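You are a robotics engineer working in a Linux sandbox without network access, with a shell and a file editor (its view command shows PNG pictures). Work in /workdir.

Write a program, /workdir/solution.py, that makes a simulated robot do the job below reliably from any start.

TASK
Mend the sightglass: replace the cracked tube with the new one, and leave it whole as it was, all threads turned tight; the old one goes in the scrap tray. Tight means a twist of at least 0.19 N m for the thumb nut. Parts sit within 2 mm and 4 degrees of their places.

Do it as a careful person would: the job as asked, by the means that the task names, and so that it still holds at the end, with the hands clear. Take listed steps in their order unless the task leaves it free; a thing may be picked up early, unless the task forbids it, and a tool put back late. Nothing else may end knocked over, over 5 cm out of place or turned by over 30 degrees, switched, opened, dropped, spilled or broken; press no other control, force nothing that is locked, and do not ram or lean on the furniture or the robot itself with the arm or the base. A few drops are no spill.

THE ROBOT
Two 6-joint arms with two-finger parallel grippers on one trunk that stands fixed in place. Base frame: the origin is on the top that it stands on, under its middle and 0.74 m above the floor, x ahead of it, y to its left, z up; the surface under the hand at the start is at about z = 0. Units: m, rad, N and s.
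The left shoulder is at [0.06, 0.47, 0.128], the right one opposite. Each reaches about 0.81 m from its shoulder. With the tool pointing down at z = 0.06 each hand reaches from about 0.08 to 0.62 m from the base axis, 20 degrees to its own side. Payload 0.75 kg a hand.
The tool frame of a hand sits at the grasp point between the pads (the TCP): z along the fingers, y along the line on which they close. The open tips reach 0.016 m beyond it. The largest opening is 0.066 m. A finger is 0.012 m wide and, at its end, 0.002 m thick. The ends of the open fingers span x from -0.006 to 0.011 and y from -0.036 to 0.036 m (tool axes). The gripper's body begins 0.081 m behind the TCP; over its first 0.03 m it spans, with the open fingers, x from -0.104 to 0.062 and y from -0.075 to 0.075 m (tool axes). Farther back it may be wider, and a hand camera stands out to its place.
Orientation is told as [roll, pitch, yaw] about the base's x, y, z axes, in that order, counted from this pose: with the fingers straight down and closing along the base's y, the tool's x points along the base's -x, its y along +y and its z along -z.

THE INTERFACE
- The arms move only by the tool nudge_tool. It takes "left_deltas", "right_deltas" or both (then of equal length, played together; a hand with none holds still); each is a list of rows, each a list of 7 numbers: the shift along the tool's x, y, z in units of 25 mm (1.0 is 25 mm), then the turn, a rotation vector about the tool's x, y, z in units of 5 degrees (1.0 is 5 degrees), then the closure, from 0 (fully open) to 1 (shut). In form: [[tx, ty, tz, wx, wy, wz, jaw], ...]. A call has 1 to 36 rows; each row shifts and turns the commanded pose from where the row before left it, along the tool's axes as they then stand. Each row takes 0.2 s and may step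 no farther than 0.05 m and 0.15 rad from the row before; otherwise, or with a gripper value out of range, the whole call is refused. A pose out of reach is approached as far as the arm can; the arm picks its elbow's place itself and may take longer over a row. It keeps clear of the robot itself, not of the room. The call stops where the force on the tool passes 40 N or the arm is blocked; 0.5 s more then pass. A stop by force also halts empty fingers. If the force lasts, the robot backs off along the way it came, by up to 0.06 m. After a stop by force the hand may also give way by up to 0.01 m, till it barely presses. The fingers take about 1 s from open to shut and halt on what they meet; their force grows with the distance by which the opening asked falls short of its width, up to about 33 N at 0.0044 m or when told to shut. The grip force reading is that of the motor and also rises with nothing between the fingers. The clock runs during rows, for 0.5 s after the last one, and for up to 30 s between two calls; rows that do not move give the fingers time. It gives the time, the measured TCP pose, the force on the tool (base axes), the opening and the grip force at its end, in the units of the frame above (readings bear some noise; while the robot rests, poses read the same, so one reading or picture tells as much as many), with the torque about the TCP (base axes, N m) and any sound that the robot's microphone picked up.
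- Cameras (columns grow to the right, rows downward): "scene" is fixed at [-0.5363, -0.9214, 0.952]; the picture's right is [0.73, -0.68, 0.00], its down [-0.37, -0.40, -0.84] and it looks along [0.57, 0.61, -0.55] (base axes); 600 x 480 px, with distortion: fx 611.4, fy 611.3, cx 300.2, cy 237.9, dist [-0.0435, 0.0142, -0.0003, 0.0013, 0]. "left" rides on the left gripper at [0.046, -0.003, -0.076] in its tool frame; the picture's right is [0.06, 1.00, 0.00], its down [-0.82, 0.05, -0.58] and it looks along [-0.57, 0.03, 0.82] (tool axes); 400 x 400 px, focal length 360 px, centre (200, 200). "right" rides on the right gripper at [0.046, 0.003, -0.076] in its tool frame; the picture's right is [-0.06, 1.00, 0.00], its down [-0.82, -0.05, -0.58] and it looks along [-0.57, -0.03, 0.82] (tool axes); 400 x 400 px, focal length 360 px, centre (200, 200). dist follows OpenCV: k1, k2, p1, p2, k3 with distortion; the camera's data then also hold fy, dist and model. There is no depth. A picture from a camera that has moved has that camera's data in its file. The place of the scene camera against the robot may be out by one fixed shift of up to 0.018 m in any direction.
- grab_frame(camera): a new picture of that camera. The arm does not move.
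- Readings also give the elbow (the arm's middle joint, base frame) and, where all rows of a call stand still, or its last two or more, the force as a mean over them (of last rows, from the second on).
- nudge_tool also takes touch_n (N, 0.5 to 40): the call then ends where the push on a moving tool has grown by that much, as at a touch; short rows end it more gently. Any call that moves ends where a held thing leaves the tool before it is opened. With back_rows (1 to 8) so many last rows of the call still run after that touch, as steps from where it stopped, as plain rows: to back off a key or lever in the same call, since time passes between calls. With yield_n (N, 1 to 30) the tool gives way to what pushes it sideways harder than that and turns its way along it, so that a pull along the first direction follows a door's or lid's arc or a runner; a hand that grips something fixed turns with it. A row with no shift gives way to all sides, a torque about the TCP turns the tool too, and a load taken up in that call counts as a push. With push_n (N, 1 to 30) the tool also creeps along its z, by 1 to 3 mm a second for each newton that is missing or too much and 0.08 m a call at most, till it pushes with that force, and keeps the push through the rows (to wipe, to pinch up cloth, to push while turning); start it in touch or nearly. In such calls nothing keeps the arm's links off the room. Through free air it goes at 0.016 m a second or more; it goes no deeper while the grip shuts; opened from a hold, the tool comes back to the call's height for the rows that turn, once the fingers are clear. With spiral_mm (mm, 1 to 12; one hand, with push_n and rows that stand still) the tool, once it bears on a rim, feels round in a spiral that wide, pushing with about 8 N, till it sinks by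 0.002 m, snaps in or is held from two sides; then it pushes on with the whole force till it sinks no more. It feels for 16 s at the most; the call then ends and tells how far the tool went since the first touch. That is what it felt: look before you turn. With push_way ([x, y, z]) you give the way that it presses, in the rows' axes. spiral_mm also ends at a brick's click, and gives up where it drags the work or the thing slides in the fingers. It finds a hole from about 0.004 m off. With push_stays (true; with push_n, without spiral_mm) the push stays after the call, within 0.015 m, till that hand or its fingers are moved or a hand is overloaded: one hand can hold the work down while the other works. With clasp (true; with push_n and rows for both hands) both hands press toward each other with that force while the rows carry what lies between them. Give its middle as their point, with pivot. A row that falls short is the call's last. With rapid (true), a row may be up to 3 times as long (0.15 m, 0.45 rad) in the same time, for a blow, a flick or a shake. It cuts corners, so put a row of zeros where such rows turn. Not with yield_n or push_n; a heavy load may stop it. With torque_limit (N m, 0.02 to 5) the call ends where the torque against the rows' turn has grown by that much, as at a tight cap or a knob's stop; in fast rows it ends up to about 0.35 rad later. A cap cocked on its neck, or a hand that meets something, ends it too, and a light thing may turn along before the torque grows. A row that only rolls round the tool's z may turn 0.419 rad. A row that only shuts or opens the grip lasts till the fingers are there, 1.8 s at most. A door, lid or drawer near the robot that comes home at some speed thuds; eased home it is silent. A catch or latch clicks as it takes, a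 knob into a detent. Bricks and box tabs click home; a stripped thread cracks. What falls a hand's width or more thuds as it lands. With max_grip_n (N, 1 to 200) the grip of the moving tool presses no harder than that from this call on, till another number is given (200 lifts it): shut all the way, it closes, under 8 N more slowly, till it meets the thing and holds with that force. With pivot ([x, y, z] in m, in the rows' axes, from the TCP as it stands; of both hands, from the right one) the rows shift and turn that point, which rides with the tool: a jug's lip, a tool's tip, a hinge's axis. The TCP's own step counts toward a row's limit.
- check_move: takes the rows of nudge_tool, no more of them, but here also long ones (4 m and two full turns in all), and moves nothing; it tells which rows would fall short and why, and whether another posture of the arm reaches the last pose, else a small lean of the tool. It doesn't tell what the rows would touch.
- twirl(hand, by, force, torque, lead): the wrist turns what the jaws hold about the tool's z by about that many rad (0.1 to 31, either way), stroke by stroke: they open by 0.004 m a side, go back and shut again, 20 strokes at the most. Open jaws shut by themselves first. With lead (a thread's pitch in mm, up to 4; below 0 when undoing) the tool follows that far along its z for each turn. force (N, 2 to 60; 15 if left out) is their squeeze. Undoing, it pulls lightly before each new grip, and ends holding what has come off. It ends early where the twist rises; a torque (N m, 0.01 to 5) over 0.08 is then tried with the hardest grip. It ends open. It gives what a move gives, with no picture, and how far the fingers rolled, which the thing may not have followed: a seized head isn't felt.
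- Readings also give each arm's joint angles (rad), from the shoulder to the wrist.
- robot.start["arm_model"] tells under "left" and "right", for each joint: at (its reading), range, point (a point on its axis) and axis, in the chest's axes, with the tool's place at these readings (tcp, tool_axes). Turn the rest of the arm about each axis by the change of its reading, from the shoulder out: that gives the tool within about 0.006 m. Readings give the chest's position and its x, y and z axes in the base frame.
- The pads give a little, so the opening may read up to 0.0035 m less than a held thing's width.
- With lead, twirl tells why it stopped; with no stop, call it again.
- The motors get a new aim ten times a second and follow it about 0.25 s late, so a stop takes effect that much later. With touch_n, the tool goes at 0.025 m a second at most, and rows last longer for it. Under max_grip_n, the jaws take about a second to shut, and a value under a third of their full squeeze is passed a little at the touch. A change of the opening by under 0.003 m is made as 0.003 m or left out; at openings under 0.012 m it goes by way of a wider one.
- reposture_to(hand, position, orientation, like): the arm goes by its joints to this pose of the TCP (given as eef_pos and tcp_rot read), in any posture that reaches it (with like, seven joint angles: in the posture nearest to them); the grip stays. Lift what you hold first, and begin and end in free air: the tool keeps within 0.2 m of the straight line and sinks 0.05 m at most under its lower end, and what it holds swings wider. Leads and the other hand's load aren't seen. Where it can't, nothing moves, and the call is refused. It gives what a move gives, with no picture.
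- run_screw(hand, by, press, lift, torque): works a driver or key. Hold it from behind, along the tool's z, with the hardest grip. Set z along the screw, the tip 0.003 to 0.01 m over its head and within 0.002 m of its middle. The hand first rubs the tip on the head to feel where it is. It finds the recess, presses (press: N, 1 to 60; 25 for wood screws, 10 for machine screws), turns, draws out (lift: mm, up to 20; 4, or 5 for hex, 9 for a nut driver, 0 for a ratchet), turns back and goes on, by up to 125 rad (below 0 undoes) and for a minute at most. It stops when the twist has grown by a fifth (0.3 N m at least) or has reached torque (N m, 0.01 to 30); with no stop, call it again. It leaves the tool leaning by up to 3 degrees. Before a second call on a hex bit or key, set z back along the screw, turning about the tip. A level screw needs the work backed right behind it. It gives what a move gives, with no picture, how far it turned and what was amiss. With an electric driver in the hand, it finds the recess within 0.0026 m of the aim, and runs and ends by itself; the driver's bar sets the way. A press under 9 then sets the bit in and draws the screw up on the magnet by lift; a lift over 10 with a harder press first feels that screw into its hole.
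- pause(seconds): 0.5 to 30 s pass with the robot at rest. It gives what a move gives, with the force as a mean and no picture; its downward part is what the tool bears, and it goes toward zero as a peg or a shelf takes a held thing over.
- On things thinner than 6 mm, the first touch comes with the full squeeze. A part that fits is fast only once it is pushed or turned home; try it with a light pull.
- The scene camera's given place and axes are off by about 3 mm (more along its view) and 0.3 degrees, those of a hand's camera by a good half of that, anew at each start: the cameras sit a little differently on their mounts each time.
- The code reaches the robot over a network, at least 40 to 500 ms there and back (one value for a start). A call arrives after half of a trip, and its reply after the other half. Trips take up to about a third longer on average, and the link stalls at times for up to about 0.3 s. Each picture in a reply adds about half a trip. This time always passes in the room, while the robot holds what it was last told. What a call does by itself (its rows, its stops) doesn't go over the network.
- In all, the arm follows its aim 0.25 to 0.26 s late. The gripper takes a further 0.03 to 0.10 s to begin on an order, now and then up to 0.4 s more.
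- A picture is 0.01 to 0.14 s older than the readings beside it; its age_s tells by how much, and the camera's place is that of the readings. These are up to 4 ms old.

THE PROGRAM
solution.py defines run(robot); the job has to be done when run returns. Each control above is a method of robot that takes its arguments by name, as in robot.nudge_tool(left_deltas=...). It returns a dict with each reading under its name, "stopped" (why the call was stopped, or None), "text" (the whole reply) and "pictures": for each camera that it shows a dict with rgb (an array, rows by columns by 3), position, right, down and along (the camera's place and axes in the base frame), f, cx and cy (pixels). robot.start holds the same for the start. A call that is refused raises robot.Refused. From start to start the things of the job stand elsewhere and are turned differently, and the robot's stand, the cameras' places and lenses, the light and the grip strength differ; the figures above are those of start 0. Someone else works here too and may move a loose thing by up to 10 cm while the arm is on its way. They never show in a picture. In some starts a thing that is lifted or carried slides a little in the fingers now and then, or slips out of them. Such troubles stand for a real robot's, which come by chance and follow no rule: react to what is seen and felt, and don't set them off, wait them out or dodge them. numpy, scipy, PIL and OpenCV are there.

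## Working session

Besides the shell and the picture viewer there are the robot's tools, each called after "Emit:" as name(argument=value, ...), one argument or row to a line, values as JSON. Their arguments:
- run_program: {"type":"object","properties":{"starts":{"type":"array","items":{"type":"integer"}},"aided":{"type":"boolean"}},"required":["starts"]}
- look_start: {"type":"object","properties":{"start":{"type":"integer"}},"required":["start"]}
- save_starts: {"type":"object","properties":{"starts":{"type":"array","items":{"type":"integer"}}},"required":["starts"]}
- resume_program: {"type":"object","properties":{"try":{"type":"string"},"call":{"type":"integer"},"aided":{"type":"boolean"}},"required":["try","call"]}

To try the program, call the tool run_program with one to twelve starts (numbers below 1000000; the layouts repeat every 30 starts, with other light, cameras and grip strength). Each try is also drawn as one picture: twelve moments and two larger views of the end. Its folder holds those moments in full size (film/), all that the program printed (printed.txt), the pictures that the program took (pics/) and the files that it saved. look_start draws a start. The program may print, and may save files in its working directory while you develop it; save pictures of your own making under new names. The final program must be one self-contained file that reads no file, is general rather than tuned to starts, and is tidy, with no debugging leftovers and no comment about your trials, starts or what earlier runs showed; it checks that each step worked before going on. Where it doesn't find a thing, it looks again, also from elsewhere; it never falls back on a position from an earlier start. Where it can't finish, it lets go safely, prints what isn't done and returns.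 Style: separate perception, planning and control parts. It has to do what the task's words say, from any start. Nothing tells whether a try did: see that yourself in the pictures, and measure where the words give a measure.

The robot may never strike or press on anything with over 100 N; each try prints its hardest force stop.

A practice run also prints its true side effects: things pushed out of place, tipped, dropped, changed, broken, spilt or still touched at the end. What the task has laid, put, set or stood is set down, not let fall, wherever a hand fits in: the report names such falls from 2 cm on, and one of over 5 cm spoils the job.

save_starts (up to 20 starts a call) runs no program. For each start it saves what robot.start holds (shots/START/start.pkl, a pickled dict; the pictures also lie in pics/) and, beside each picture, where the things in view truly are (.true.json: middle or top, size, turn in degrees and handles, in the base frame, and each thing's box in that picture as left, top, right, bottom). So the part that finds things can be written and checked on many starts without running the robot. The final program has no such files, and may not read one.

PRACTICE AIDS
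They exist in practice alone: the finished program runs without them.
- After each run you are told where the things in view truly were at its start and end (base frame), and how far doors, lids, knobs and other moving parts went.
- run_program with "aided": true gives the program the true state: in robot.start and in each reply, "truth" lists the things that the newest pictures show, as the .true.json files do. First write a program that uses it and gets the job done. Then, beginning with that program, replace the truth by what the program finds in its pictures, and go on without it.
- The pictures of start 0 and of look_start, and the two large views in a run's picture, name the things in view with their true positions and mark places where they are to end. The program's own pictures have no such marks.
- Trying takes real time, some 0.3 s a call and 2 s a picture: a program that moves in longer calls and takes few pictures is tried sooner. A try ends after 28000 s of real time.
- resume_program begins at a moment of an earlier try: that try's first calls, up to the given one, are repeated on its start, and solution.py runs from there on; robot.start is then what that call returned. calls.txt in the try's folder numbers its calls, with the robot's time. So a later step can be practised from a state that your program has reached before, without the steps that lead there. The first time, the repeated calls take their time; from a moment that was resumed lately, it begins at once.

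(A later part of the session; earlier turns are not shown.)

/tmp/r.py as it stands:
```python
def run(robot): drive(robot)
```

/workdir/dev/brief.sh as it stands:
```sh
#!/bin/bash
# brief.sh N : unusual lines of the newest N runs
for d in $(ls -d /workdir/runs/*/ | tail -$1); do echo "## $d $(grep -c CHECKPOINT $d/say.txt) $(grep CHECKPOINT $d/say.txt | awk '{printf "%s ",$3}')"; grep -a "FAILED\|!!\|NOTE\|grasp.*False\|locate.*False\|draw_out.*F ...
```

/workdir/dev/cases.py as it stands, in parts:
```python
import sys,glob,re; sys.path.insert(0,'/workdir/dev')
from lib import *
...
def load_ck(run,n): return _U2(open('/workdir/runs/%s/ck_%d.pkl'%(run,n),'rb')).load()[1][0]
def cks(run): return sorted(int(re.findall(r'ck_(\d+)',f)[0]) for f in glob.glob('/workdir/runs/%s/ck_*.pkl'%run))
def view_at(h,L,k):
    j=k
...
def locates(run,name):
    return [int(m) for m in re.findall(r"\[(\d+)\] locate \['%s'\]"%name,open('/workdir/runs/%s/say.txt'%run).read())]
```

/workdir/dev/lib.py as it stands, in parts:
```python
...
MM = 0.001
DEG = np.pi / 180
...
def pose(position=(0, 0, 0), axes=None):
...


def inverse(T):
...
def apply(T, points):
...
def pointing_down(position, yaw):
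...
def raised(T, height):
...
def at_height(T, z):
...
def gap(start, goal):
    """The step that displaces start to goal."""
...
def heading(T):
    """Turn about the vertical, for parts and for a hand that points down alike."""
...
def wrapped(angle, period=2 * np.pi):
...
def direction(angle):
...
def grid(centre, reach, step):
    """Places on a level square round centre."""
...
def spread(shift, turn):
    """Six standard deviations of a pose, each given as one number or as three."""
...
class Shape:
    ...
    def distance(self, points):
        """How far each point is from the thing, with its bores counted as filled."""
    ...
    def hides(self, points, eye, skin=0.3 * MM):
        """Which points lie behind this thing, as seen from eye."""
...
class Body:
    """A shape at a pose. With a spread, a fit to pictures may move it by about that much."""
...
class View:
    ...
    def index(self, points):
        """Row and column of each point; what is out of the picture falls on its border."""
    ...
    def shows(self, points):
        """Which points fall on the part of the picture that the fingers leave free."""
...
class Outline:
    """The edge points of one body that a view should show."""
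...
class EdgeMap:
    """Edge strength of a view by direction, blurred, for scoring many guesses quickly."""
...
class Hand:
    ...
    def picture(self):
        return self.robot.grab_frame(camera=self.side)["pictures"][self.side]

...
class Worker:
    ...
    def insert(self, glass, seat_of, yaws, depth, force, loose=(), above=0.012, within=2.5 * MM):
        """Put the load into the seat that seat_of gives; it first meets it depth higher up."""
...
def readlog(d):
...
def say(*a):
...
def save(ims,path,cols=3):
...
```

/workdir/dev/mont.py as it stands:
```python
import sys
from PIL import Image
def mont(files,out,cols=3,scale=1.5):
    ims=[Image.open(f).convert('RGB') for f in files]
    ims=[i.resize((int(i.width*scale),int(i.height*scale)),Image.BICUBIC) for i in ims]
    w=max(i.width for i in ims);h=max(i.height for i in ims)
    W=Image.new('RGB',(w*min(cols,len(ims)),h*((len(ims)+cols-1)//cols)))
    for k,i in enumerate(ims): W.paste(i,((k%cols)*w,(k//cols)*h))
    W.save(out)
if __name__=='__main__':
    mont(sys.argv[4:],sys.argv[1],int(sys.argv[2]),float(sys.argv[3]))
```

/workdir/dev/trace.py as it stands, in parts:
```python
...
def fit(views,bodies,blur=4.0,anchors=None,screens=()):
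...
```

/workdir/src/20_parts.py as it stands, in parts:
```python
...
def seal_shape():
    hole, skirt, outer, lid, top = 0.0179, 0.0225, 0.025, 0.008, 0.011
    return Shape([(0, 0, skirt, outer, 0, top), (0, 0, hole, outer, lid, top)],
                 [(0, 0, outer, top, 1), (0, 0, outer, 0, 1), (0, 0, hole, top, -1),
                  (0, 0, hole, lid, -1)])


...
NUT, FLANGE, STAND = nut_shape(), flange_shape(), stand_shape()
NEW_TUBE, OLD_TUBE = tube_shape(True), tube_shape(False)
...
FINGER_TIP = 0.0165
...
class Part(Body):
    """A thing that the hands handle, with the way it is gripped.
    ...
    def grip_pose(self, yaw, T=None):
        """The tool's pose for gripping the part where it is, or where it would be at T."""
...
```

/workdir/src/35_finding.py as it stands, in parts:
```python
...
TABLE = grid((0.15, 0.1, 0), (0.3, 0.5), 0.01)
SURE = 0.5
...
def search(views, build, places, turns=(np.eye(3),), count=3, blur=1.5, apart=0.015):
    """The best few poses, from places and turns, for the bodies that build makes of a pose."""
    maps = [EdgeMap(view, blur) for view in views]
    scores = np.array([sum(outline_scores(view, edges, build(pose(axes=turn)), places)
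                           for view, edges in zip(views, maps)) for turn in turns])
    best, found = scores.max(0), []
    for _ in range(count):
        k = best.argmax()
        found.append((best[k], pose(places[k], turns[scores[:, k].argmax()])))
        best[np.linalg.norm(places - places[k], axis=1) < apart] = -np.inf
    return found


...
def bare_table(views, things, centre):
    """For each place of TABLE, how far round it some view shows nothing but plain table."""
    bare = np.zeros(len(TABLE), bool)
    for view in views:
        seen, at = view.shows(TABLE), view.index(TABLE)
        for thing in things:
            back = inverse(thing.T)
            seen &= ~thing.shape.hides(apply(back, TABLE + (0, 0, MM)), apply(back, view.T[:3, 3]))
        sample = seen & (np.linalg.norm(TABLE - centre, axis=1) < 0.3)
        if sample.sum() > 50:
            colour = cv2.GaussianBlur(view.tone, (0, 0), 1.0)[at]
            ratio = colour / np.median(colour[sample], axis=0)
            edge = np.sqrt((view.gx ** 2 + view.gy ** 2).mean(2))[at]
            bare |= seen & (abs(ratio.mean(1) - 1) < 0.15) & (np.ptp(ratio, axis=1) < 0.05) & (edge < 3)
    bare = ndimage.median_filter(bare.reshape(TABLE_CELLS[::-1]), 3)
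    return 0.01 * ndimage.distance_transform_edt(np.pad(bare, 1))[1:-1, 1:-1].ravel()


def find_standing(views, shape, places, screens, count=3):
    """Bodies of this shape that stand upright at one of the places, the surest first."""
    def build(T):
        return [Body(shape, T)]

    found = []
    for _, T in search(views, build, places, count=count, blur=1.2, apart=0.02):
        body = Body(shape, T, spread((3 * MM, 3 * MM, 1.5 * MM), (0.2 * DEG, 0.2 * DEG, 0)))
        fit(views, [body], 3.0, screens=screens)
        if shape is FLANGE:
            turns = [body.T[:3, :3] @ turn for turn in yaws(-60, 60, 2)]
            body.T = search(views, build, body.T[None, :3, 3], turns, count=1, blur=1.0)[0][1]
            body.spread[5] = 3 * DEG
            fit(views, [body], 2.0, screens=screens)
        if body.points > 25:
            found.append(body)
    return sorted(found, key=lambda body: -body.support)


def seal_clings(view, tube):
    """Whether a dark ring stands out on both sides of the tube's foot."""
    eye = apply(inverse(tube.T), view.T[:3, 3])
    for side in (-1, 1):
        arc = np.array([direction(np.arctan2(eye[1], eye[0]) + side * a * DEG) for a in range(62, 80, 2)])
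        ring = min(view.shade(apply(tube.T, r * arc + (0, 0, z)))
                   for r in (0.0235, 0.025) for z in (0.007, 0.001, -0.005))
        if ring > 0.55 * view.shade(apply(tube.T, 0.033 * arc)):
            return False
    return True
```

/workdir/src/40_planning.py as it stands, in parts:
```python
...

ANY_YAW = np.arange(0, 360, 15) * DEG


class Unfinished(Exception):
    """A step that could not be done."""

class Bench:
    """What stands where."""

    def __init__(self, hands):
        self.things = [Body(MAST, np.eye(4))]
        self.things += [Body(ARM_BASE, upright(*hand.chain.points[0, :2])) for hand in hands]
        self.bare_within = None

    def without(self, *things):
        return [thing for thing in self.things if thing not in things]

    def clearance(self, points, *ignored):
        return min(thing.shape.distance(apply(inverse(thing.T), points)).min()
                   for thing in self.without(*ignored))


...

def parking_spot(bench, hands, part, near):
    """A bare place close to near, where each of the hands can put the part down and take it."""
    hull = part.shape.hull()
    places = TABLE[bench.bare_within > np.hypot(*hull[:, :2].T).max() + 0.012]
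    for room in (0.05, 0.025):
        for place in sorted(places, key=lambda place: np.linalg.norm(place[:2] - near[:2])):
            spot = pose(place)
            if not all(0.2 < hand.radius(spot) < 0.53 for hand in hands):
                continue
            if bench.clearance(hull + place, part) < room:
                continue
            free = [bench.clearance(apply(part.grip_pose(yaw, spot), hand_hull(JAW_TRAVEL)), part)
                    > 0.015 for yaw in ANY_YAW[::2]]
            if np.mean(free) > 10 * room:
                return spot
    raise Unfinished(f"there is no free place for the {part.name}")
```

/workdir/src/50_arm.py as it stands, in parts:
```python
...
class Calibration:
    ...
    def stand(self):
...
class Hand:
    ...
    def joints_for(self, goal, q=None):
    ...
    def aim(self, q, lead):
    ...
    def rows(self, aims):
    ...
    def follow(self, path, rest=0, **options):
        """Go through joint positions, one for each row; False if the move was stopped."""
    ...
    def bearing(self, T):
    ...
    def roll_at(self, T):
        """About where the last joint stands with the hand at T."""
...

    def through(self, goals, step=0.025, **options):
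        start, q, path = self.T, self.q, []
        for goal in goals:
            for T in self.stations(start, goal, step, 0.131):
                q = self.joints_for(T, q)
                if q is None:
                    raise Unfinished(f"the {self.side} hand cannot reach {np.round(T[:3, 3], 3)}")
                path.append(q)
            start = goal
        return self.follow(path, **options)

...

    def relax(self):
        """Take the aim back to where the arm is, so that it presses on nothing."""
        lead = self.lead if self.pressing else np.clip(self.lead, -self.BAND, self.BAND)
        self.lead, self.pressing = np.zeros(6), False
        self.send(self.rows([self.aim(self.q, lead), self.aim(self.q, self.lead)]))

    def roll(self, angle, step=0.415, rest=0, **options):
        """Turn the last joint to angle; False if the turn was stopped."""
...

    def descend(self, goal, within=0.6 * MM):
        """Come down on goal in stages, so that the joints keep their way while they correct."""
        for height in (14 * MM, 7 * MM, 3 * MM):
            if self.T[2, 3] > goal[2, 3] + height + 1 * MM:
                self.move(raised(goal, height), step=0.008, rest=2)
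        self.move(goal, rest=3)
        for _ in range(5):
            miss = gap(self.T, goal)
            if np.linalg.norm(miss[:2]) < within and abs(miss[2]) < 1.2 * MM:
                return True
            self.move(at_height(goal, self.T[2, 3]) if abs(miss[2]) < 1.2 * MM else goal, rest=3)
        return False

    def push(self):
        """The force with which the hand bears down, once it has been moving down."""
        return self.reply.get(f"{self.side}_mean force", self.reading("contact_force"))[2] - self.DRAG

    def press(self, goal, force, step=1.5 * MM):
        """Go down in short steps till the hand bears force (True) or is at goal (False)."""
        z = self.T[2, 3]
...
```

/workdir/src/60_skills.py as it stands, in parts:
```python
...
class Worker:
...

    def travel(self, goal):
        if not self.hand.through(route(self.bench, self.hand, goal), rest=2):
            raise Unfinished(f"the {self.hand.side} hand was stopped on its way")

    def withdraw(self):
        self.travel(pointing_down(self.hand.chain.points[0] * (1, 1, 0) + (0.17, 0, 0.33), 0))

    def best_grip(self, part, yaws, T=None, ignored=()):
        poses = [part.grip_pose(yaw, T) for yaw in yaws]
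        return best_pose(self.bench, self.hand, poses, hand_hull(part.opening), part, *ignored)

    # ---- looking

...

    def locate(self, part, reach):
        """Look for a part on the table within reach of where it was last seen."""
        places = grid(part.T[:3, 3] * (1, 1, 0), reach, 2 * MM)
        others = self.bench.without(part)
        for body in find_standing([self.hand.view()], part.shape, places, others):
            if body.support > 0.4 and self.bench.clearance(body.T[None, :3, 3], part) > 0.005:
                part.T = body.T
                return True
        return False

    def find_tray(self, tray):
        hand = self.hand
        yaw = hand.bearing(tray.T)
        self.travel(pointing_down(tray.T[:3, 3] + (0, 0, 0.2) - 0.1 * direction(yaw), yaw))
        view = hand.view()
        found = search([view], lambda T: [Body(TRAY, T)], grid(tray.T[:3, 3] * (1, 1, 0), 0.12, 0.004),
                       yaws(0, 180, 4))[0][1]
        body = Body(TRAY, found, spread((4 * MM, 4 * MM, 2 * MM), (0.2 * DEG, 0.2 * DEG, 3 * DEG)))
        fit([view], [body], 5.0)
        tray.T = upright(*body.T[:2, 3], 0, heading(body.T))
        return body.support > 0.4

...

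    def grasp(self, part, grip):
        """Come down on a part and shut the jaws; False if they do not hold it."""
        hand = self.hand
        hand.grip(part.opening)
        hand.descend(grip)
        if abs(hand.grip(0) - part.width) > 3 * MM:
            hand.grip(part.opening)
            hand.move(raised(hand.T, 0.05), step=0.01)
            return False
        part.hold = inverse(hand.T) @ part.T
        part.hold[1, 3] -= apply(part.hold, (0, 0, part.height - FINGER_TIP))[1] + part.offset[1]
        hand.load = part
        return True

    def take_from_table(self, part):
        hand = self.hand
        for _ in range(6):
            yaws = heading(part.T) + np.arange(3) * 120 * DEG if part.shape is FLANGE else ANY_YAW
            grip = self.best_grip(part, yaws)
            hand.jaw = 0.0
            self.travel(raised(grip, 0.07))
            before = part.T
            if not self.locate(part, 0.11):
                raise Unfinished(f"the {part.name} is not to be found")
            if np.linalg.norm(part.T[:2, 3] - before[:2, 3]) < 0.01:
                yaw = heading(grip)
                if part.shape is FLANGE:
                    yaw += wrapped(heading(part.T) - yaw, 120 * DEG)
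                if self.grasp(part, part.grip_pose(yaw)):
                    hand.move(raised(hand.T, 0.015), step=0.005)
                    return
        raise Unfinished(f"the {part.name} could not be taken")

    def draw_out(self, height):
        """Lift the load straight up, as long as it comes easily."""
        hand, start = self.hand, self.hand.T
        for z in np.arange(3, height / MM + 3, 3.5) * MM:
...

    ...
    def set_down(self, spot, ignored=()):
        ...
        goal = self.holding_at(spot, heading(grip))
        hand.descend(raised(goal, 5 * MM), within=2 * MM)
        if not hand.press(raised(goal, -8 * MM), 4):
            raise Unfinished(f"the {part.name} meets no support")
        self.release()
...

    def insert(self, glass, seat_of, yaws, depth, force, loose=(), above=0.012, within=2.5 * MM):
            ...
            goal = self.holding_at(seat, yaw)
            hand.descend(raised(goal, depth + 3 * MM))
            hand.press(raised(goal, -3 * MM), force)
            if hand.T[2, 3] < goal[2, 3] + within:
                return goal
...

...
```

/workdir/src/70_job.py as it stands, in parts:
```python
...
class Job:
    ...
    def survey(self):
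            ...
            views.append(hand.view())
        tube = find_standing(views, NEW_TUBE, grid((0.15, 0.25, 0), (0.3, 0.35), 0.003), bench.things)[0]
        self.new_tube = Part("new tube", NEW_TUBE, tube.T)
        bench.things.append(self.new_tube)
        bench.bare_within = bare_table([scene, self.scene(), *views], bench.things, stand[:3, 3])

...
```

View /tmp/m.png

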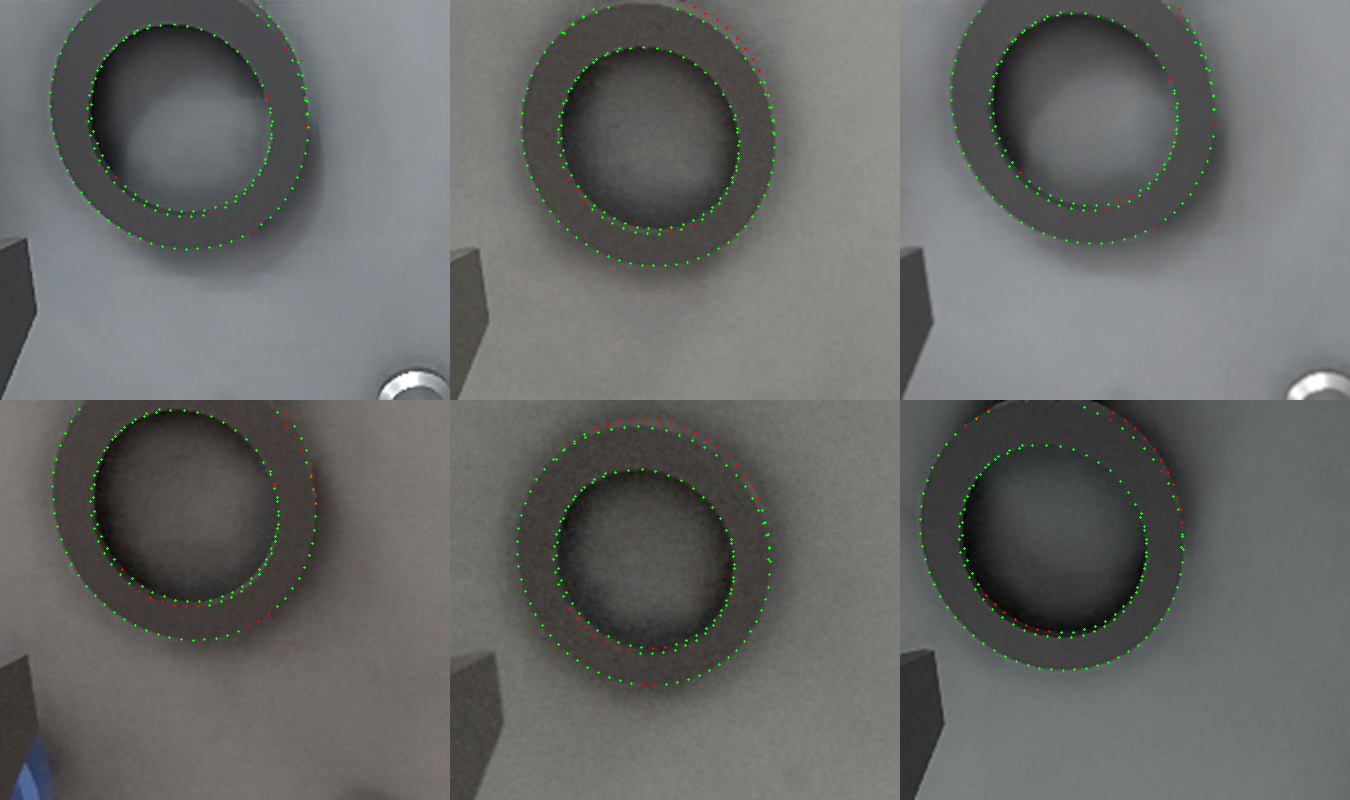

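```bash
cd /workdir && python3 - <<'E'
def rep(f,a,b):
    s=open(f).read(); assert s.count(a)==1,(f,a,s.count(a)); open(f,'w').write(s.replace(a,b))
def between(f,a,b,new):
    s=open(f).read(); i=s.index(a); j=s.index(b,i) if b else len(s); open(f,'w').write(s[:i]+new+s[j:])
rep('src/20_parts.py','''                 [(0, 0, outer, top, 1), (0, 0, outer, 0, 1), (0, 0, hole, top, -1),
                  (0, 0, hole, lid, -1)])''','''                 [(0, 0, outer, top, 0), (0, 0, outer, 0, 0), (0, 0, hole, top, 0),
                  (0, 0, hole, lid, 0)])''')

between('src/35_finding.py','def find_standing','def seal_clings','''def in_sight(view, points, screens):
    seen = view.shows(points)
    for screen in screens:
        back = inverse(screen.T)
        seen &= ~screen.shape.hides(apply(back, points), apply(back, view.T[:3, 3]))
    return seen


def find_standing(views, shape, places, screens, count=3):
    """Bodies of this shape that stand upright at one of the places, the surest first."""
    def build(T):
        return [Body(shape, T)]

    middles = places + shape.hull().mean(0)
    places = places[np.any([in_sight(view, middles, screens) for view in views], axis=0)]
    found = []
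    for _, T in search(views, build, places, count=count, blur=1.2, apart=0.02):
        body = Body(shape, T, spread((3 * MM, 3 * MM, 1 * MM), (0.2 * DEG, 0.2 * DEG, 0)))
        fit(views, [body], 3.0, screens=screens)
        if shape is FLANGE:
            turns = [body.T[:3, :3] @ turn for turn in yaws(-60, 60, 2)]
            body.T = search(views, build, body.T[None, :3, 3], turns, count=1, blur=1.0)[0][1]
            body.spread[5] = 3 * DEG
            fit(views, [body], 2.0, screens=screens)
        whole = min(len(Outline(view, body, clipped=False).own) for view in views)
        if body.points > 0.55 * whole:
            found.append(body)
    return sorted(found, key=lambda body: -body.support)


''')
rep('src/35_finding.py','''        seen, at = view.shows(TABLE), view.index(TABLE)
        for thing in things:
            back = inverse(thing.T)
            seen &= ~thing.shape.hides(apply(back, TABLE + (0, 0, MM)), apply(back, view.T[:3, 3]))
''','''        seen, at = in_sight(view, TABLE + (0, 0, MM), things), view.index(TABLE)
''')
rep('src/35_finding.py','''    maps = [EdgeMap(view, blur) for view in views]
''','''    if not len(places):
        return []
    maps = [EdgeMap(view, blur) for view in views]
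''')

between('src/40_planning.py','    def clearance(self','def parking_spot','''    def distances(self, points, *ignored):
        return np.min([thing.shape.distance(apply(inverse(thing.T), points))
                       for thing in self.without(*ignored)], axis=0)

    def clearance(self, points, *ignored):
        return self.distances(points, *ignored).min()

    def free_places(self, part, centre, reach, step):
        """Places round centre where a part could stand without being in another thing."""
        places = grid(centre * (1, 1, 0), reach, step)
        return places[self.distances(places + (0, 0, 2 * MM), part) > 0.008]


def routes(bench, hand, goal):
    """Ways to goal that lead over all that is in the way: the direct one, then detours."""
    hull = hand.hull()

    def room(T):
        return bench.clearance(apply(T, hull), hand.load)

    def lowest(T):
        z = CARRYING_HEIGHT + T[2, 3] - apply(T, hull)[:, 2].min()
        while z < 0.33 and room(at_height(T, z)) < 0.014:
            z += 0.006
        return z

    for radius in (np.inf, 0.3, 0.24, 0.18):
        stations = [hand.T]
        for corner in (hand.drawn_in(hand.T, radius), hand.drawn_in(goal, radius), goal):
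            corner = at_height(corner, hand.T[2, 3])
            if np.abs(gap(stations[-1], corner)).max() > 1e-4:
                stations += hand.stations(stations[-1], corner, 0.022, 0.13)
        needs = ndimage.maximum_filter1d([lowest(T) for T in stations], 3)
        needs[0], needs[-1] = max(needs[0], hand.T[2, 3]), max(needs[-1], goal[2, 3])
        rising, falling = np.maximum.accumulate(needs), np.maximum.accumulate(needs[::-1])[::-1]
        apart = np.abs(np.subtract.outer(*[np.arange(len(needs))] * 2))
        heights = (np.minimum(rising, falling) - 0.015 * apart).max(1)
        way = [at_height(T, z) for T, z in zip(stations, heights)]
        if min(map(room, way)) > min(0.01, room(way[0]), room(way[-1])) - 2 * MM:
            yield way + [goal]


def best_pose(bench, hand, poses, hull, *ignored, rise=0.07, room=0.025):
    """Of these poses the one that leaves the hand enough room and needs the least roll."""
    def merit(T):
        clearance = min(bench.clearance(apply(T, hull), *ignored), room)
        return clearance - 0.002 * abs(hand.roll_at(T) - hand.q[5])

    poses = [T for T in sorted(poses, key=merit, reverse=True)
             if abs(hand.roll_at(T)) < 2.7 and hand.reaches(raised(T, rise))
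             and bench.clearance(apply(T, hull), *ignored) > 0]
    for margin in (0.02, 0.005):
        for T in poses:
            if hand.keeps_clear(T, margin):
                return T
    raise Unreachable(f"the {hand.side} hand has no room to get there")


def vantage(bench, hand, place, height):
    """A pose from which the hand's camera has a free view of a place on the table."""
    place = place * (1, 1, 0)
    poses = [pointing_down(place + (0, 0, height) - 0.35 * height * direction(yaw), yaw)
             for yaw in ANY_YAW[::2]]
    screens = [(thing.shape, inverse(thing.T)) for thing in bench.things
               if thing.shape.distance(apply(inverse(thing.T), [place])) > 0.01]
    poses = [T for T in poses if not any(
        shape.hides(apply(back, [place]), (back @ T @ hand.calibration.mount)[:3, 3])
        for shape, back in screens)]
    return best_pose(bench, hand, poses, hand.hull(), rise=0)


''')
rep('src/40_planning.py','''ANY_YAW = np.arange(0, 360, 15) * DEG
''','''ANY_YAW = np.arange(0, 360, 15) * DEG
CARRYING_HEIGHT = 0.095
''')
rep('src/40_planning.py','''class Bench:''','''class Unreachable(Unfinished):
    """A pose that the hand cannot get to."""


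class Bench:''')
rep('src/40_planning.py','0.2 < hand.radius(spot) < 0.53','0.23 < hand.radius(spot) < 0.53')

f='src/50_arm.py'
between(f,'    def through(self','    def relax(self','''    def drawn_in(self, T, radius):
        """T, brought toward the arm's base till it is no farther out than radius."""
        return pose(min(0, radius - self.radius(T)) * direction(self.bearing(T))) @ T

    def path(self, goals, step=0.025):
        """Joint positions, one for each row, that lead through the goals; None if out of reach."""
        start, q, path = self.T, self.q, []
        for goal in goals:
            for T in self.stations(start, goal, step, 0.131):
                q = self.joints_for(T, q)
                if q is None:
                    return None
                path.append(q)
            start = goal
        return path

    def through(self, goals, step=0.025, **options):
        path = self.path(goals, step)
        if path is None:
            raise Unreachable(f"the {self.side} hand cannot reach that far")
        return self.follow(path, **options)

    def move(self, goal, step=0.025, **options):
        return self.through([goal], step, **options)

    def reaches(self, T):
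        """Whether the tool can stand at T with some room to spare in every joint."""
        seed = np.r_[-self.bearing(T), 0.0, 1.5, 0.0, 1.64, self.roll_at(T)]
        q = self.joints_for(T, seed)
        return q is not None and np.all(np.minimum(q - self.chain.low, self.chain.high - q) > 0.1)

    def objections(self, path):
        """What the robot has against a path: it will not let the arm meet the robot itself."""
        path = path[::-len(path) // 35][::-1]
        aims = [self.aim(self.q, self.lead)] + [self.aim(q, 0) for q in path]
        try:
            text = self.robot.check_move(**{f"{self.side}_deltas": self.rows(aims)})["text"]
        except self.robot.Refused:
            return True
        return "short" in text

    def keeps_clear(self, T, margin):
        """Whether the tool can go down to T, and by margin beyond, without meeting the robot."""
        above = [self.drawn_in(at_height(end, max(0.2, T[2, 3])), 0.28) for end in (self.T, T)]
        beyond = raised(self.drawn_in(T, self.radius(T) - margin / 2), -margin)
        path = self.path([*above, at_height(T, above[1][2, 3]), T, beyond], 0.05)
        return path is not None and not self.objections(path)

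''')
between(f,'    def descend(self','    def push(self','''    def descend(self, goal, within=0.6 * MM):
        """Come down on goal in stages, so that the joints keep their way while they correct.

        False if something is in the way.
        """
        stages = [raised(goal, height * MM) for height in (14, 7, 3)]
        for stage in [T for T in stages if T[2, 3] < self.T[2, 3] - MM] + [goal]:
            if not self.move(stage, step=0.008, rest=3) or self.push() > 12:
                return False
        for _ in range(5):
            miss = gap(self.T, goal)
            level = abs(miss[2]) < 1.2 * MM
            if level and np.linalg.norm(miss[:2]) < within:
                break
            if not self.move(at_height(goal, self.T[2, 3]) if level else goal, rest=3) or self.push() > 12:
                return False
        return True

''')

f='src/60_skills.py'
between(f,'    def travel(self','    def withdraw','''    def travel(self, goal):
        hand = self.hand
        for _ in range(3):
            paths = (hand.path(way) for way in routes(self.bench, hand, goal))
            path = next((path for path in paths if path and not hand.objections(path)), None)
            if path is None:
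                break
            if hand.follow(path, rest=2):
                return
        raise Unreachable(f"the {hand.side} hand finds no way")

''')
between(f,'    def locate(self','    def find_tray','''    def locate(self, part, view, centre, reach):
        """Look in a view for a part that stands on the table within reach of centre."""
        places = self.bench.free_places(part, centre, reach, 2 * MM)
        found = find_standing([view], part.shape, places, self.bench.without(part))
        if not found or found[0].support < SURE:
            return False
        part.T = found[0].T
        return True

    def look_at(self, place, height):
        """A view of a place on the table, or None if the hand cannot get one."""
        self.hand.jaw = 0.0
        try:
            self.travel(vantage(self.bench, self.hand, place, height))
        except Unreachable:
            return None
        return self.hand.view()

    def seek(self, part, guesses=()):
        """Look for a part at the guesses, then ever farther from where it was thought to be."""
        places = self.bench.free_places(part, part.T[:3, 3], 0.48, 0.12)
        places = [place for place in places if 0.1 < self.hand.radius(pose(place)) < 0.6
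                  and abs(place[0] - 0.12) < 0.32]
        for place in [*guesses, *sorted(places, key=lambda p: np.linalg.norm(p - part.T[:3, 3]))]:
            view = self.look_at(place, 0.22)
            if view and self.locate(part, view, place, 0.14):
                return
        raise Unfinished(f"the {part.name} is not to be found")

''')
between(f,'    def grasp(self','    def draw_out','''    def grasp(self, part, grip):
        """Come down on a part and shut the jaws; False if they do not hold it."""
        hand = self.hand
        hand.grip(part.opening)
        if not hand.descend(grip) or abs(hand.grip(0) - part.width) > 3 * MM:
            hand.grip(part.opening)
            hand.move(raised(hand.T, 0.05), step=0.01)
            return False
        part.hold = inverse(hand.T) @ part.T
        part.hold[1, 3] -= apply(part.hold, (0, 0, part.height - FINGER_TIP))[1] + part.offset[1]
        hand.load = part
        return True

    def take_from_table(self, part):
        hand = self.hand
        for _ in range(8):
            yaws = heading(part.T) + np.arange(3) * 120 * DEG if part.shape is FLANGE else ANY_YAW
            grip = self.best_grip(part, yaws)
            hand.jaw = 0.0
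            self.travel(at_height(grip, max(grip[2, 3] + 0.07, CARRYING_HEIGHT + FINGER_TIP)))
            before = part.T[:3, 3]
            if not self.locate(part, hand.view(), before, 0.11):
                self.seek(part)
            elif np.linalg.norm(part.T[:2, 3] - before[:2]) < 0.01:
                yaw = heading(grip)
                if part.shape is FLANGE:
                    yaw += wrapped(heading(part.T) - yaw, 120 * DEG)
                if self.grasp(part, part.grip_pose(yaw)):
                    hand.move(raised(hand.T, 0.015), step=0.005)
                    return
        raise Unfinished(f"the {part.name} could not be taken")

''')
rep(f,'''        hand.descend(raised(goal, 5 * MM), within=2 * MM)
        if not hand.press(raised(goal, -8 * MM), 4):
''','''        if hand.descend(raised(goal, 5 * MM), 2 * MM) and not hand.press(raised(goal, -8 * MM), 4):
''')
rep(f,'''            hand.descend(raised(goal, depth + 3 * MM))
            hand.press(raised(goal, -3 * MM), force)
''','''            if hand.descend(raised(goal, depth + 3 * MM)):
                hand.press(raised(goal, -3 * MM), force)
''')
rep('src/70_job.py','''        tube = find_standing(views, NEW_TUBE, grid((0.15, 0.25, 0), (0.3, 0.35), 0.003), bench.things)[0]
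        self.new_tube = Part("new tube", NEW_TUBE, tube.T)
        bench.things.append(self.new_tube)
''','''        leaflet = self.leaflet
        leaflet.spread = spread((0.01, 0.01, MM), (0, 0, 3 * DEG))
        fit(views, [leaflet], 12.0, screens=bench.without(leaflet))
        say('NOTE leaflet', leaflet.T[:2, 3] - self.glass.stand.T[:2, 3], heading(leaflet.T) / DEG, leaflet.support, leaflet.points, [(np.subtract(t['centre'], [u for u in self.robot.start['truth'] if u['name'] == 'top flange'][0]['centre'])[:2], t['yaw']) for t in self.robot.start.get('truth', []) if t['name'] == 'leaflet'])
        self.new_tube = Part("new tube", NEW_TUBE, pose(self.glass.stand.T[:3, 3]))
        places = bench.free_places(self.new_tube, np.array([0.15, 0.25, 0]), (0.3, 0.35), 0.003)
        guesses = find_standing(views, NEW_TUBE, places, bench.things)
        self.left.seek(self.new_tube, [guess.T[:3, 3] for guess in guesses[:2]])
        bench.things.append(self.new_tube)
''')
E
./build.sh dev/trace.py /tmp/r.py
```

```text
(no output)
```

Emit:
run_program(
  starts=[103,105,106,107,108,109,110,111,112,113],
  aided=true,
)

```text
start 103: the program ran to its end; ended at 1519 s after 855 calls; force stops 0; side effects: none; picture: runs/041_start103/film.png
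truly, at the start (base frame, m): rubber seal middle [0.17, 0.11, 0.063], turned -90.0 degrees; new tube middle [0.054, 0.109, 0.038], turned 137.0 degrees; top flange middle [0.17, 0.11, 0.152], turned -90.0 degrees; thumb nut middle [0.214, 0.11, 0.164], turned -90.0 degrees; thumb nut middle [0.148, 0.148, 0.164], turned -90.0 degrees; thumb nut middle [0.148, 0.072, 0.164], turned -90.0 degrees; cracked tube middle [0.17, 0.11, 0.099], turned -90.0 degrees; scrap tray top [0.212, -0.172, 0.004], turned -71.0 degrees; leaflet middle [0.374, 0.402, 0.133], turned -96.0 degrees; scrap tray middle [0.212, -0.172, 0.02], turned -71.0 degrees
truly, at the end (base frame, m): rubber seal middle [0.17, 0.11, 0.063], turned -92.0 degrees; new tube middle [0.17, 0.11, 0.099], turned -149.0 degrees; rubber seal middle [0.17, 0.11, 0.134], turned -164.0 degrees; top flange middle [0.17, 0.111, 0.152], turned -90.0 degrees; thumb nut middle [0.214, 0.11, 0.164], turned -43.0 degrees; thumb nut middle [0.148, 0.148, 0.164], turned -33.0 degrees; thumb nut middle [0.148, 0.072, 0.164], turned -37.0 degrees; cracked tube middle [0.213, -0.171, 0.042], turned 45.0 degrees; scrap tray top [0.212, -0.172, 0.004], turned -71.0 degrees; leaflet middle [0.374, 0.402, 0.133], turned -96.0 degrees; scrap tray middle [0.212, -0.172, 0.02], turned -71.0 degrees

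start 105: the program ran to its end; ended at 581 s after 311 calls; force stops 0; side effects: none; picture: runs/041_start105/film.png
truly, at the start (base frame, m): rubber seal middle [0.17, 0.11, 0.063], turned -90.0 degrees; new tube middle [0.248, 0.438, 0.038], turned 176.0 degrees; top flange middle [0.17, 0.11, 0.152], turned -90.0 degrees; thumb nut middle [0.214, 0.11, 0.164], turned -90.0 degrees; thumb nut middle [0.148, 0.148, 0.164], turned -90.0 degrees; thumb nut middle [0.148, 0.072, 0.164], turned -90.0 degrees; cracked tube middle [0.17, 0.11, 0.099], turned -90.0 degrees; scrap tray top [0.086, -0.194, 0.004], turned -64.0 degrees; leaflet middle [0.437, 0.276, 0.133], turned -108.0 degrees
truly, at the end (base frame, m): rubber seal middle [0.17, 0.11, 0.064], turned -90.0 degrees; new tube middle [0.252, 0.439, 0.038], turned 165.0 degrees; rubber seal middle [-0.095, 0.146, 0.006], turned -76.0 degrees; top flange middle [-0.075, 0.277, 0.017], turned -135.0 degrees; thumb nut middle [0.035, 0.237, 0.018], turned -29.0 degrees; thumb nut middle [-0.005, 0.168, 0.018], turned -19.0 degrees; cracked tube middle [0.099, -0.051, 0.038], turned -105.0 degrees; scrap tray top [0.086, -0.194, 0.004], turned -64.0 degrees; leaflet middle [0.437, 0.276, 0.133], turned -108.0 degrees

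start 106: the program ran to its end; ended at 586 s after 319 calls; force stops 0; side effects: sg tube old is still touched; picture: runs/041_start106/film.png
truly, at the start (base frame, m): rubber seal middle [0.17, 0.01, 0.063], turned -90.0 degrees; new tube middle [0.324, 0.223, 0.038], turned -162.0 degrees; top flange middle [0.17, 0.01, 0.152], turned -90.0 degrees; thumb nut middle [0.214, 0.01, 0.164], turned -90.0 degrees; thumb nut middle [0.148, 0.048, 0.164], turned -90.0 degrees; thumb nut middle [0.148, -0.028, 0.164], turned -90.0 degrees; cracked tube middle [0.17, 0.01, 0.099], turned -90.0 degrees; scrap tray top [0.135, -0.196, 0.004], turned -61.0 degrees; leaflet middle [0.478, 0.268, 0.133], turned -88.0 degrees; scrap tray middle [0.135, -0.196, 0.02], turned -61.0 degrees
truly, at the end (base frame, m):

start 107: the program ran to its end; ended at 561 s after 355 calls; force stops 0; side effects: sg tube old is still touched; picture: runs/041_start107/film.png
truly, at the start (base frame, m): rubber seal middle [0.17, 0.11, 0.063], turned -90.0 degrees; new tube middle [0.189, 0.287, 0.038], turned -165.0 degrees; top flange middle [0.17, 0.11, 0.152], turned -90.0 degrees; thumb nut middle [0.214, 0.11, 0.164], turned -90.0 degrees; thumb nut middle [0.148, 0.148, 0.164], turned -90.0 degrees; thumb nut middle [0.148, 0.072, 0.164], turned -90.0 degrees; cracked tube middle [0.17, 0.11, 0.099], turned -90.0 degrees; scrap tray top [0.324, -0.083, 0.004], turned -74.0 degrees; leaflet middle [0.365, 0.287, 0.133], turned -84.0 degrees
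truly, at the end (base frame, m): rubber seal middle [0.168, 0.11, 0.064], turned -91.0 degrees; new tube middle [0.189, 0.287, 0.038], turned -165.0 degrees; top flange middle [0.137, -0.048, 0.017], turned -104.0 degrees; thumb nut middle [0.042, 0.241, 0.018], turned -34.0 degrees; thumb nut middle [0.003, 0.17, 0.018], turned -25.0 degrees; cracked tube middle [0.169, 0.112, 0.146], turned -91.0 degrees; scrap tray top [0.324, -0.083, 0.004], turned -74.0 degrees; leaflet middle [0.365, 0.287, 0.133], turned -84.0 degrees; scrap tray middle [0.324, -0.083, 0.02], turned -74.0 degrees; can bell middle [-0.1, 0.09, 0.015], turned -77.0 degrees

start 108: the program ran to its end; ended at 1507 s after 771 calls; force stops 0; side effects: none; picture: runs/041_start108/film.png
truly, at the start (base frame, m): new tube middle [0.065, 0.303, 0.038], turned 127.0 degrees; top flange middle [0.12, 0.11, 0.152], turned -90.0 degrees; thumb nut middle [0.164, 0.11, 0.164], turned -90.0 degrees; thumb nut middle [0.098, 0.148, 0.164], turned -90.0 degrees; thumb nut middle [0.098, 0.072, 0.164], turned -90.0 degrees; cracked tube middle [0.12, 0.11, 0.099], turned -90.0 degrees; scrap tray top [0.261, -0.081, 0.004], turned -124.0 degrees; leaflet middle [0.375, 0.312, 0.133], turned -75.0 degrees
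truly, at the end (base frame, m): rubber seal middle [0.12, 0.109, 0.063], turned -91.0 degrees; new tube middle [0.121, 0.11, 0.099], turned 97.0 degrees; rubber seal middle [0.121, 0.11, 0.134], turned -89.0 degrees; top flange middle [0.119, 0.111, 0.152], turned 150.0 degrees; thumb nut middle [0.164, 0.11, 0.164], turned -34.0 degrees; thumb nut middle [0.098, 0.148, 0.164], turned -16.0 degrees; thumb nut middle [0.098, 0.072, 0.164], turned -31.0 degrees; cracked tube middle [0.119, -0.054, 0.038], turned -90.0 degrees; scrap tray top [0.261, -0.081, 0.004], turned -124.0 degrees; scrap tray middle [0.261, -0.081, 0.02], turned -124.0 degrees; leaflet middle [0.375, 0.312, 0.133], turned -75.0 degrees

start 109: the program ran to its end; ended at 1213 s after 755 calls; force stops 0; side effects: none; picture: runs/041_start109/film.png
truly, at the start (base frame, m): new tube middle [0.18, 0.397, 0.038], turned 94.0 degrees; top flange middle [0.17, 0.11, 0.152], turned -90.0 degrees; thumb nut middle [0.214, 0.11, 0.164], turned -90.0 degrees; thumb nut middle [0.148, 0.148, 0.164], turned -90.0 degrees; thumb nut middle [0.148, 0.072, 0.164], turned -90.0 degrees; cracked tube middle [0.17, 0.11, 0.099], turned -90.0 degrees; scrap tray top [0.129, -0.194, 0.004], turned -79.0 degrees; leaflet middle [0.38, 0.432, 0.133], turned -79.0 degrees
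truly, at the end (base frame, m): new tube middle [0.17, 0.11, 0.099], turned 9.0 degrees; rubber seal middle [0.17, 0.109, 0.134], turned -119.0 degrees; top flange middle [0.169, 0.111, 0.152], turned -90.0 degrees; thumb nut middle [0.214, 0.11, 0.164], turned -16.0 degrees; thumb nut middle [0.148, 0.148, 0.164], turned -43.0 degrees; thumb nut middle [0.148, 0.072, 0.164], turned -14.0 degrees; cracked tube middle [0.13, -0.188, 0.042], turned -15.0 degrees; leaflet middle [0.38, 0.432, 0.133], turned -79.0 degrees; scrap tray middle [0.129, -0.194, 0.02], turned -79.0 degrees

start 110: the program ran to its end; ended at 1388 s after 881 calls; force stops 0; side effects: none; picture: runs/041_start110/film.png
truly, at the start (base frame, m): rubber seal middle [0.17, 0.11, 0.063], turned -90.0 degrees; new tube middle [0.194, 0.357, 0.038], turned 37.0 degrees; top flange middle [0.17, 0.11, 0.152], turned -90.0 degrees; thumb nut middle [0.214, 0.11, 0.164], turned -90.0 degrees; thumb nut middle [0.148, 0.148, 0.164], turned -90.0 degrees; thumb nut middle [0.148, 0.072, 0.164], turned -90.0 degrees; cracked tube middle [0.17, 0.11, 0.099], turned -90.0 degrees; scrap tray top [0.219, -0.233, 0.004], turned -76.0 degrees; leaflet middle [0.42, 0.268, 0.133], turned -80.0 degrees; scrap tray middle [0.219, -0.233, 0.02], turned -76.0 degrees
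truly, at the end (base frame, m): rubber seal middle [0.17, 0.109, 0.063], turned -90.0 degrees; new tube middle [0.171, 0.109, 0.099], turned 22.0 degrees; rubber seal middle [0.17, 0.109, 0.134], turned 178.0 degrees; top flange middle [0.171, 0.11, 0.152], turned 30.0 degrees; thumb nut middle [0.214, 0.11, 0.164], turned -44.0 degrees; thumb nut middle [0.148, 0.148, 0.164], turned -65.0 degrees; thumb nut middle [0.148, 0.072, 0.164], turned -38.0 degrees; cracked tube middle [0.221, -0.233, 0.042], turned 45.0 degrees; scrap tray top [0.219, -0.233, 0.004], turned -76.0 degrees; leaflet middle [0.42, 0.268, 0.133], turned -80.0 degrees; scrap tray middle [0.219, -0.233, 0.02], turned -76.0 degrees

start 111: the program ran to its end; ended at 1605 s after 1003 calls; force stops 0; side effects: none; picture: runs/041_start111/film.png
truly, at the start (base frame, m): rubber seal middle [0.17, 0.11, 0.063], turned -90.0 degrees; new tube middle [0.166, 0.247, 0.038], turned -177.0 degrees; top flange middle [0.17, 0.11, 0.152], turned -90.0 degrees; thumb nut middle [0.214, 0.11, 0.164], turned -90.0 degrees; thumb nut middle [0.148, 0.148, 0.164], turned -90.0 degrees; thumb nut middle [0.148, 0.072, 0.164], turned -90.0 degrees; cracked tube middle [0.17, 0.11, 0.099], turned -90.0 degrees; scrap tray top [0.261, -0.157, 0.004], turned -57.0 degrees; leaflet middle [0.405, 0.292, 0.133], turned -97.0 degrees; scrap tray middle [0.261, -0.157, 0.02], turned -57.0 degrees
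truly, at the end (base frame, m): rubber seal middle [0.17, 0.11, 0.063], turned -90.0 degrees; new tube middle [0.17, 0.11, 0.099], turned -103.0 degrees; rubber seal middle [0.171, 0.11, 0.134], turned -165.0 degrees; top flange middle [0.171, 0.11, 0.152], turned -90.0 degrees; thumb nut middle [0.214, 0.11, 0.164], turned -34.0 degrees; thumb nut middle [0.148, 0.148, 0.164], turned -42.0 degrees; thumb nut middle [0.148, 0.072, 0.164], turned -41.0 degrees; cracked tube middle [0.261, -0.156, 0.042], turned -13.0 degrees; scrap tray top [0.261, -0.157, 0.004], turned -57.0 degrees; leaflet middle [0.405, 0.292, 0.133], turned -97.0 degrees

start 112: the program ran to its end; ended at 1291 s after 802 calls; force stops 0; side effects: none; picture: runs/041_start112/film.png
truly, at the start (base frame, m): rubber seal middle [0.17, 0.11, 0.063], turned -90.0 degrees; new tube middle [-0.006, 0.256, 0.038], turned -114.0 degrees; top flange middle [0.17, 0.11, 0.152], turned -90.0 degrees; thumb nut middle [0.214, 0.11, 0.164], turned -90.0 degrees; thumb nut middle [0.148, 0.148, 0.164], turned -90.0 degrees; thumb nut middle [0.148, 0.072, 0.164], turned -90.0 degrees; cracked tube middle [0.17, 0.11, 0.099], turned -90.0 degrees; scrap tray top [0.317, -0.196, 0.004], turned -51.0 degrees; leaflet middle [0.413, 0.362, 0.133], turned -96.0 degrees; scrap tray middle [0.317, -0.196, 0.02], turned -51.0 degrees
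truly, at the end (base frame, m): rubber seal middle [0.169, 0.11, 0.063], turned -89.0 degrees; new tube middle [0.17, 0.11, 0.099], turned -81.0 degrees; rubber seal middle [0.17, 0.11, 0.134], turned -135.0 degrees; top flange middle [0.17, 0.11, 0.152], turned -90.0 degrees; thumb nut middle [0.214, 0.11, 0.164], turned -38.0 degrees; thumb nut middle [0.148, 0.148, 0.164], turned -64.0 degrees; thumb nut middle [0.148, 0.072, 0.164], turned -78.0 degrees; cracked tube middle [0.319, -0.191, 0.042], turned -15.0 degrees; scrap tray top [0.317, -0.195, 0.004], turned -51.0 degrees; leaflet middle [0.413, 0.362, 0.133], turned -96.0 degrees; scrap tray middle [0.317, -0.195, 0.02], turned -51.0 degrees

start 113: the program ran to its end; ended at 1631 s after 915 calls; force stops 0; side effects: none; picture: runs/041_start113/film.png
truly, at the start (base frame, m): rubber seal middle [0.17, 0.11, 0.063], turned -90.0 degrees; new tube middle [0.233, 0.245, 0.038], turned -115.0 degrees; top flange middle [0.17, 0.11, 0.152], turned -90.0 degrees; thumb nut middle [0.214, 0.11, 0.164], turned -90.0 degrees; thumb nut middle [0.148, 0.148, 0.164], turned -90.0 degrees; thumb nut middle [0.148, 0.072, 0.164], turned -90.0 degrees; cracked tube middle [0.17, 0.11, 0.099], turned -90.0 degrees; scrap tray top [0.148, -0.211, 0.004], turned -86.0 degrees; leaflet middle [0.406, 0.325, 0.133], turned -90.0 degrees; scrap tray middle [0.148, -0.211, 0.02], turned -86.0 degrees
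truly, at the end (base frame, m): rubber seal middle [0.17, 0.11, 0.063], turned -89.0 degrees; new tube middle [0.171, 0.11, 0.099], turned 168.0 degrees; rubber seal middle [0.17, 0.111, 0.134], turned -105.0 degrees; top flange middle [0.17, 0.11, 0.152], turned 150.0 degrees; thumb nut middle [0.214, 0.11, 0.164], turned -19.0 degrees; thumb nut middle [0.148, 0.148, 0.164], turned -26.0 degrees; thumb nut middle [0.148, 0.072, 0.164], turned -37.0 degrees; cracked tube middle [0.15, -0.206, 0.042], turned 1.0 degrees; scrap tray top [0.148, -0.211, 0.004], turned -86.0 degrees; leaflet middle [0.406, 0.325, 0.133], turned -90.0 degrees; scrap tray middle [0.148, -0.211, 0.02], turned -86.0 degrees
```

```bash
cd /workdir && dev/brief.sh 10
```

```text
## /workdir/runs/041_start103/ 11 32 178 213 242 323 356 388 430 584 807 855 
[27] NOTE leaflet [0.21 0.29] -96.11149899632116 0.8234757635895594 102 [(array([0.2 , 0.29]), -96.0)]
## /workdir/runs/041_start105/ 5 32 182 218 248 294 
[27] NOTE leaflet [0.27 0.16] -109.26442099999201 0.7987091101168456 97 [(array([0.27, 0.17]), -108.0)]
[311] FAILED Dropped() send:1047 < follow:1065 < travel:1217 < insert:1429 < put_tube_in:1634 < drive:1809
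## /workdir/runs/041_start106/ 4 56 222 254 281 
[30] NOTE leaflet [0.31 0.25] -88.60707829644642 0.8608893518993334 92 [(array([0.31, 0.26]), -88.0)]
[35] locate ['new tube'] False t67 p [166.74 -29.99 217.94] yaw-90  w65.9 Fz-8 Tz0.01 TRUE [0.324, 0.223] foot 0.0 tilt 0
[39] locate ['new tube'] False t72 p [249.7   74.33 213.35] yaw-60  w65.9 Fz4 Tz0.00 TRUE [0.324, 0.223] foot 0.0 tilt 0
[43] locate ['new tube'] False t76 p [128.59 194.35 218.39] yaw-60  w65.9 Fz3 Tz-0.02 TRUE [0.324, 0.223] foot 0.0 tilt 0
[47] locate ['new tube'] False t82 p [ 85.21 -41.47 222.39] yaw-120  w65.9 Fz-5 Tz0.07 TRUE [0.324, 0.223] foot 0.0 tilt 0
[51] locate ['new tube'] False t87 p [ 82.47 195.8  219.22] yaw-120  w65.9 Fz3 Tz0.08 TRUE [0.324, 0.223] foot 0.0 tilt 0
[319] FAILED Unfinished('there is no free place for the cracked tube') parking_spot:827 < park:1601 < take_tube_out:1629 < drive:1809
## /workdir/runs/041_start107/ 4 32 192 238 270 
[27] NOTE leaflet [ 0.15 -0.21] -93.22172567977351 0.3632487009354292 51 [(array([0.19, 0.18]), -84.0)]
[355] FAILED Unfinished('there is no free place for the cracked tube') parking_spot:827 < park:1601 < take_tube_out:1629 < drive:1809
## /workdir/runs/041_start108/ 10 32 169 204 232 320 359 396 452 595 761 
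[27] NOTE leaflet [0.25 0.2 ] -74.1110560144052 0.7781520993651483 126 [(array([0.26, 0.2 ]), -75.0)]
[771] FAILED Unreachable('the right hand finds no way') travel:1219 < calibrate:1236 < scrap_tube:1680 < drive:1809
## /workdir/runs/041_start109/ 11 32 175 210 242 292 331 361 402 543 709 755 
[27] NOTE leaflet [0.21 0.32] -79.66414523116568 0.8619523106654028 77 [(array([0.21, 0.32]), -79.0)]
## /workdir/runs/041_start110/ 11 32 170 201 230 316 351 407 463 617 831 881 
[27] NOTE leaflet [0.25 0.16] -79.69848270263695 0.8565170137825193 114 [(array([0.25, 0.16]), -80.0)]
[366] grasp ['upper seal'] False t595 p [-87.61 159.74  70.87] yaw-165  w22.1 Fz-7 Tz-0.02 TRUE [-0.14, 0.257] foot 0.0 tilt 180
[370] locate ['upper seal'] False t597 p [-86.81 160.99 107.93] yaw-165  w65.7 Fz-4 Tz0.00 TRUE [-0.14, 0.257] foot 0.0 tilt 180
## /workdir/runs/041_start111/ 11 32 185 217 251 446 479 515 560 727 952 1003 
[27] NOTE leaflet [0.24 0.18] -97.65978277432649 0.7610446992167198 110 [(array([0.24, 0.18]), -97.0)]
## /workdir/runs/041_start112/ 11 32 169 206 234 284 320 353 398 548 753 802 
[27] NOTE leaflet [0.24 0.26] -96.00801015374452 0.8361567671274022 90 [(array([0.24, 0.25]), -96.0)]
## /workdir/runs/041_start113/ 11 32 192 226 254 338 392 428 482 640 866 915 
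[27] NOTE leaflet [0.24 0.22] -89.6576194981197 0.7530728894170304 87 [(array([0.24, 0.22]), -90.0)]
```

```bash
cd /workdir && cat > /tmp/t.py <<'E'
import sys; sys.path.insert(0,'/workdir/dev')
from cases import *
ims=[]
for s in (103,107,108,110,111,113):
    run='041_start%d'%s; c=cks(run); L=readlog('/workdir/runs/'+run)
    job=load_ck(run,c[3]); h=job.left.hand
    txt=open('/workdir/runs/%s/say.txt'%run).read()
    ks=[int(m) for m in re.findall(r"\[(\d+)\] draw_out",txt) if int(m)>c[3]]
    for k in ks:
        g=next((j for j in range(k,min(k+4,len(L))) if L[j][0]=='grab_frame'),None)
        if g is None: continue
        v=view_at(h,L,g)
        tr=[(t['centre'],t['tilt']) for t in L[g][2].get('truth',[]) if t['name']=='rubber seal' and t['centre'][2]>0.03]
        print(s,g,tr)
        im=(255*(v.rgb/255.)**0.7).astype(np.uint8)[:260,70:330].copy(); cv2.putText(im,'%d %d'%(s,g),(3,14),0,0.5,(255,255,0)); ims.append(im)
save(ims,'/tmp/m.png',6)
E
python3 /tmp/t.py; python3 dev/mont.py /tmp/m2.png 1 1.3 runs/041_start107/pics/000_scene.png 2>/dev/null || ls runs/041_start107/pics | head
```

```text
103 271 [([0.171, 0.11, 0.106], 15)]
103 308 [([0.169, 0.11, 0.064], 0)]
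107 301 [([0.169, 0.11, 0.105], 11)]
107 355 [([0.168, 0.11, 0.064], 0)]
108 261 [([0.12, 0.11, 0.106], 11)]
108 303 [([0.12, 0.108, 0.064], 0)]
110 262 [([0.17, 0.108, 0.106], 12)]
110 299 [([0.169, 0.109, 0.064], 0)]
111 281 [([0.17, 0.109, 0.107], 11)]
111 324 [([0.169, 0.11, 0.107], 12)]
111 432 [([0.17, 0.109, 0.064], 0)]
113 284 [([0.172, 0.11, 0.107], 12)]
113 324 [([0.169, 0.11, 0.064], 0)]
```

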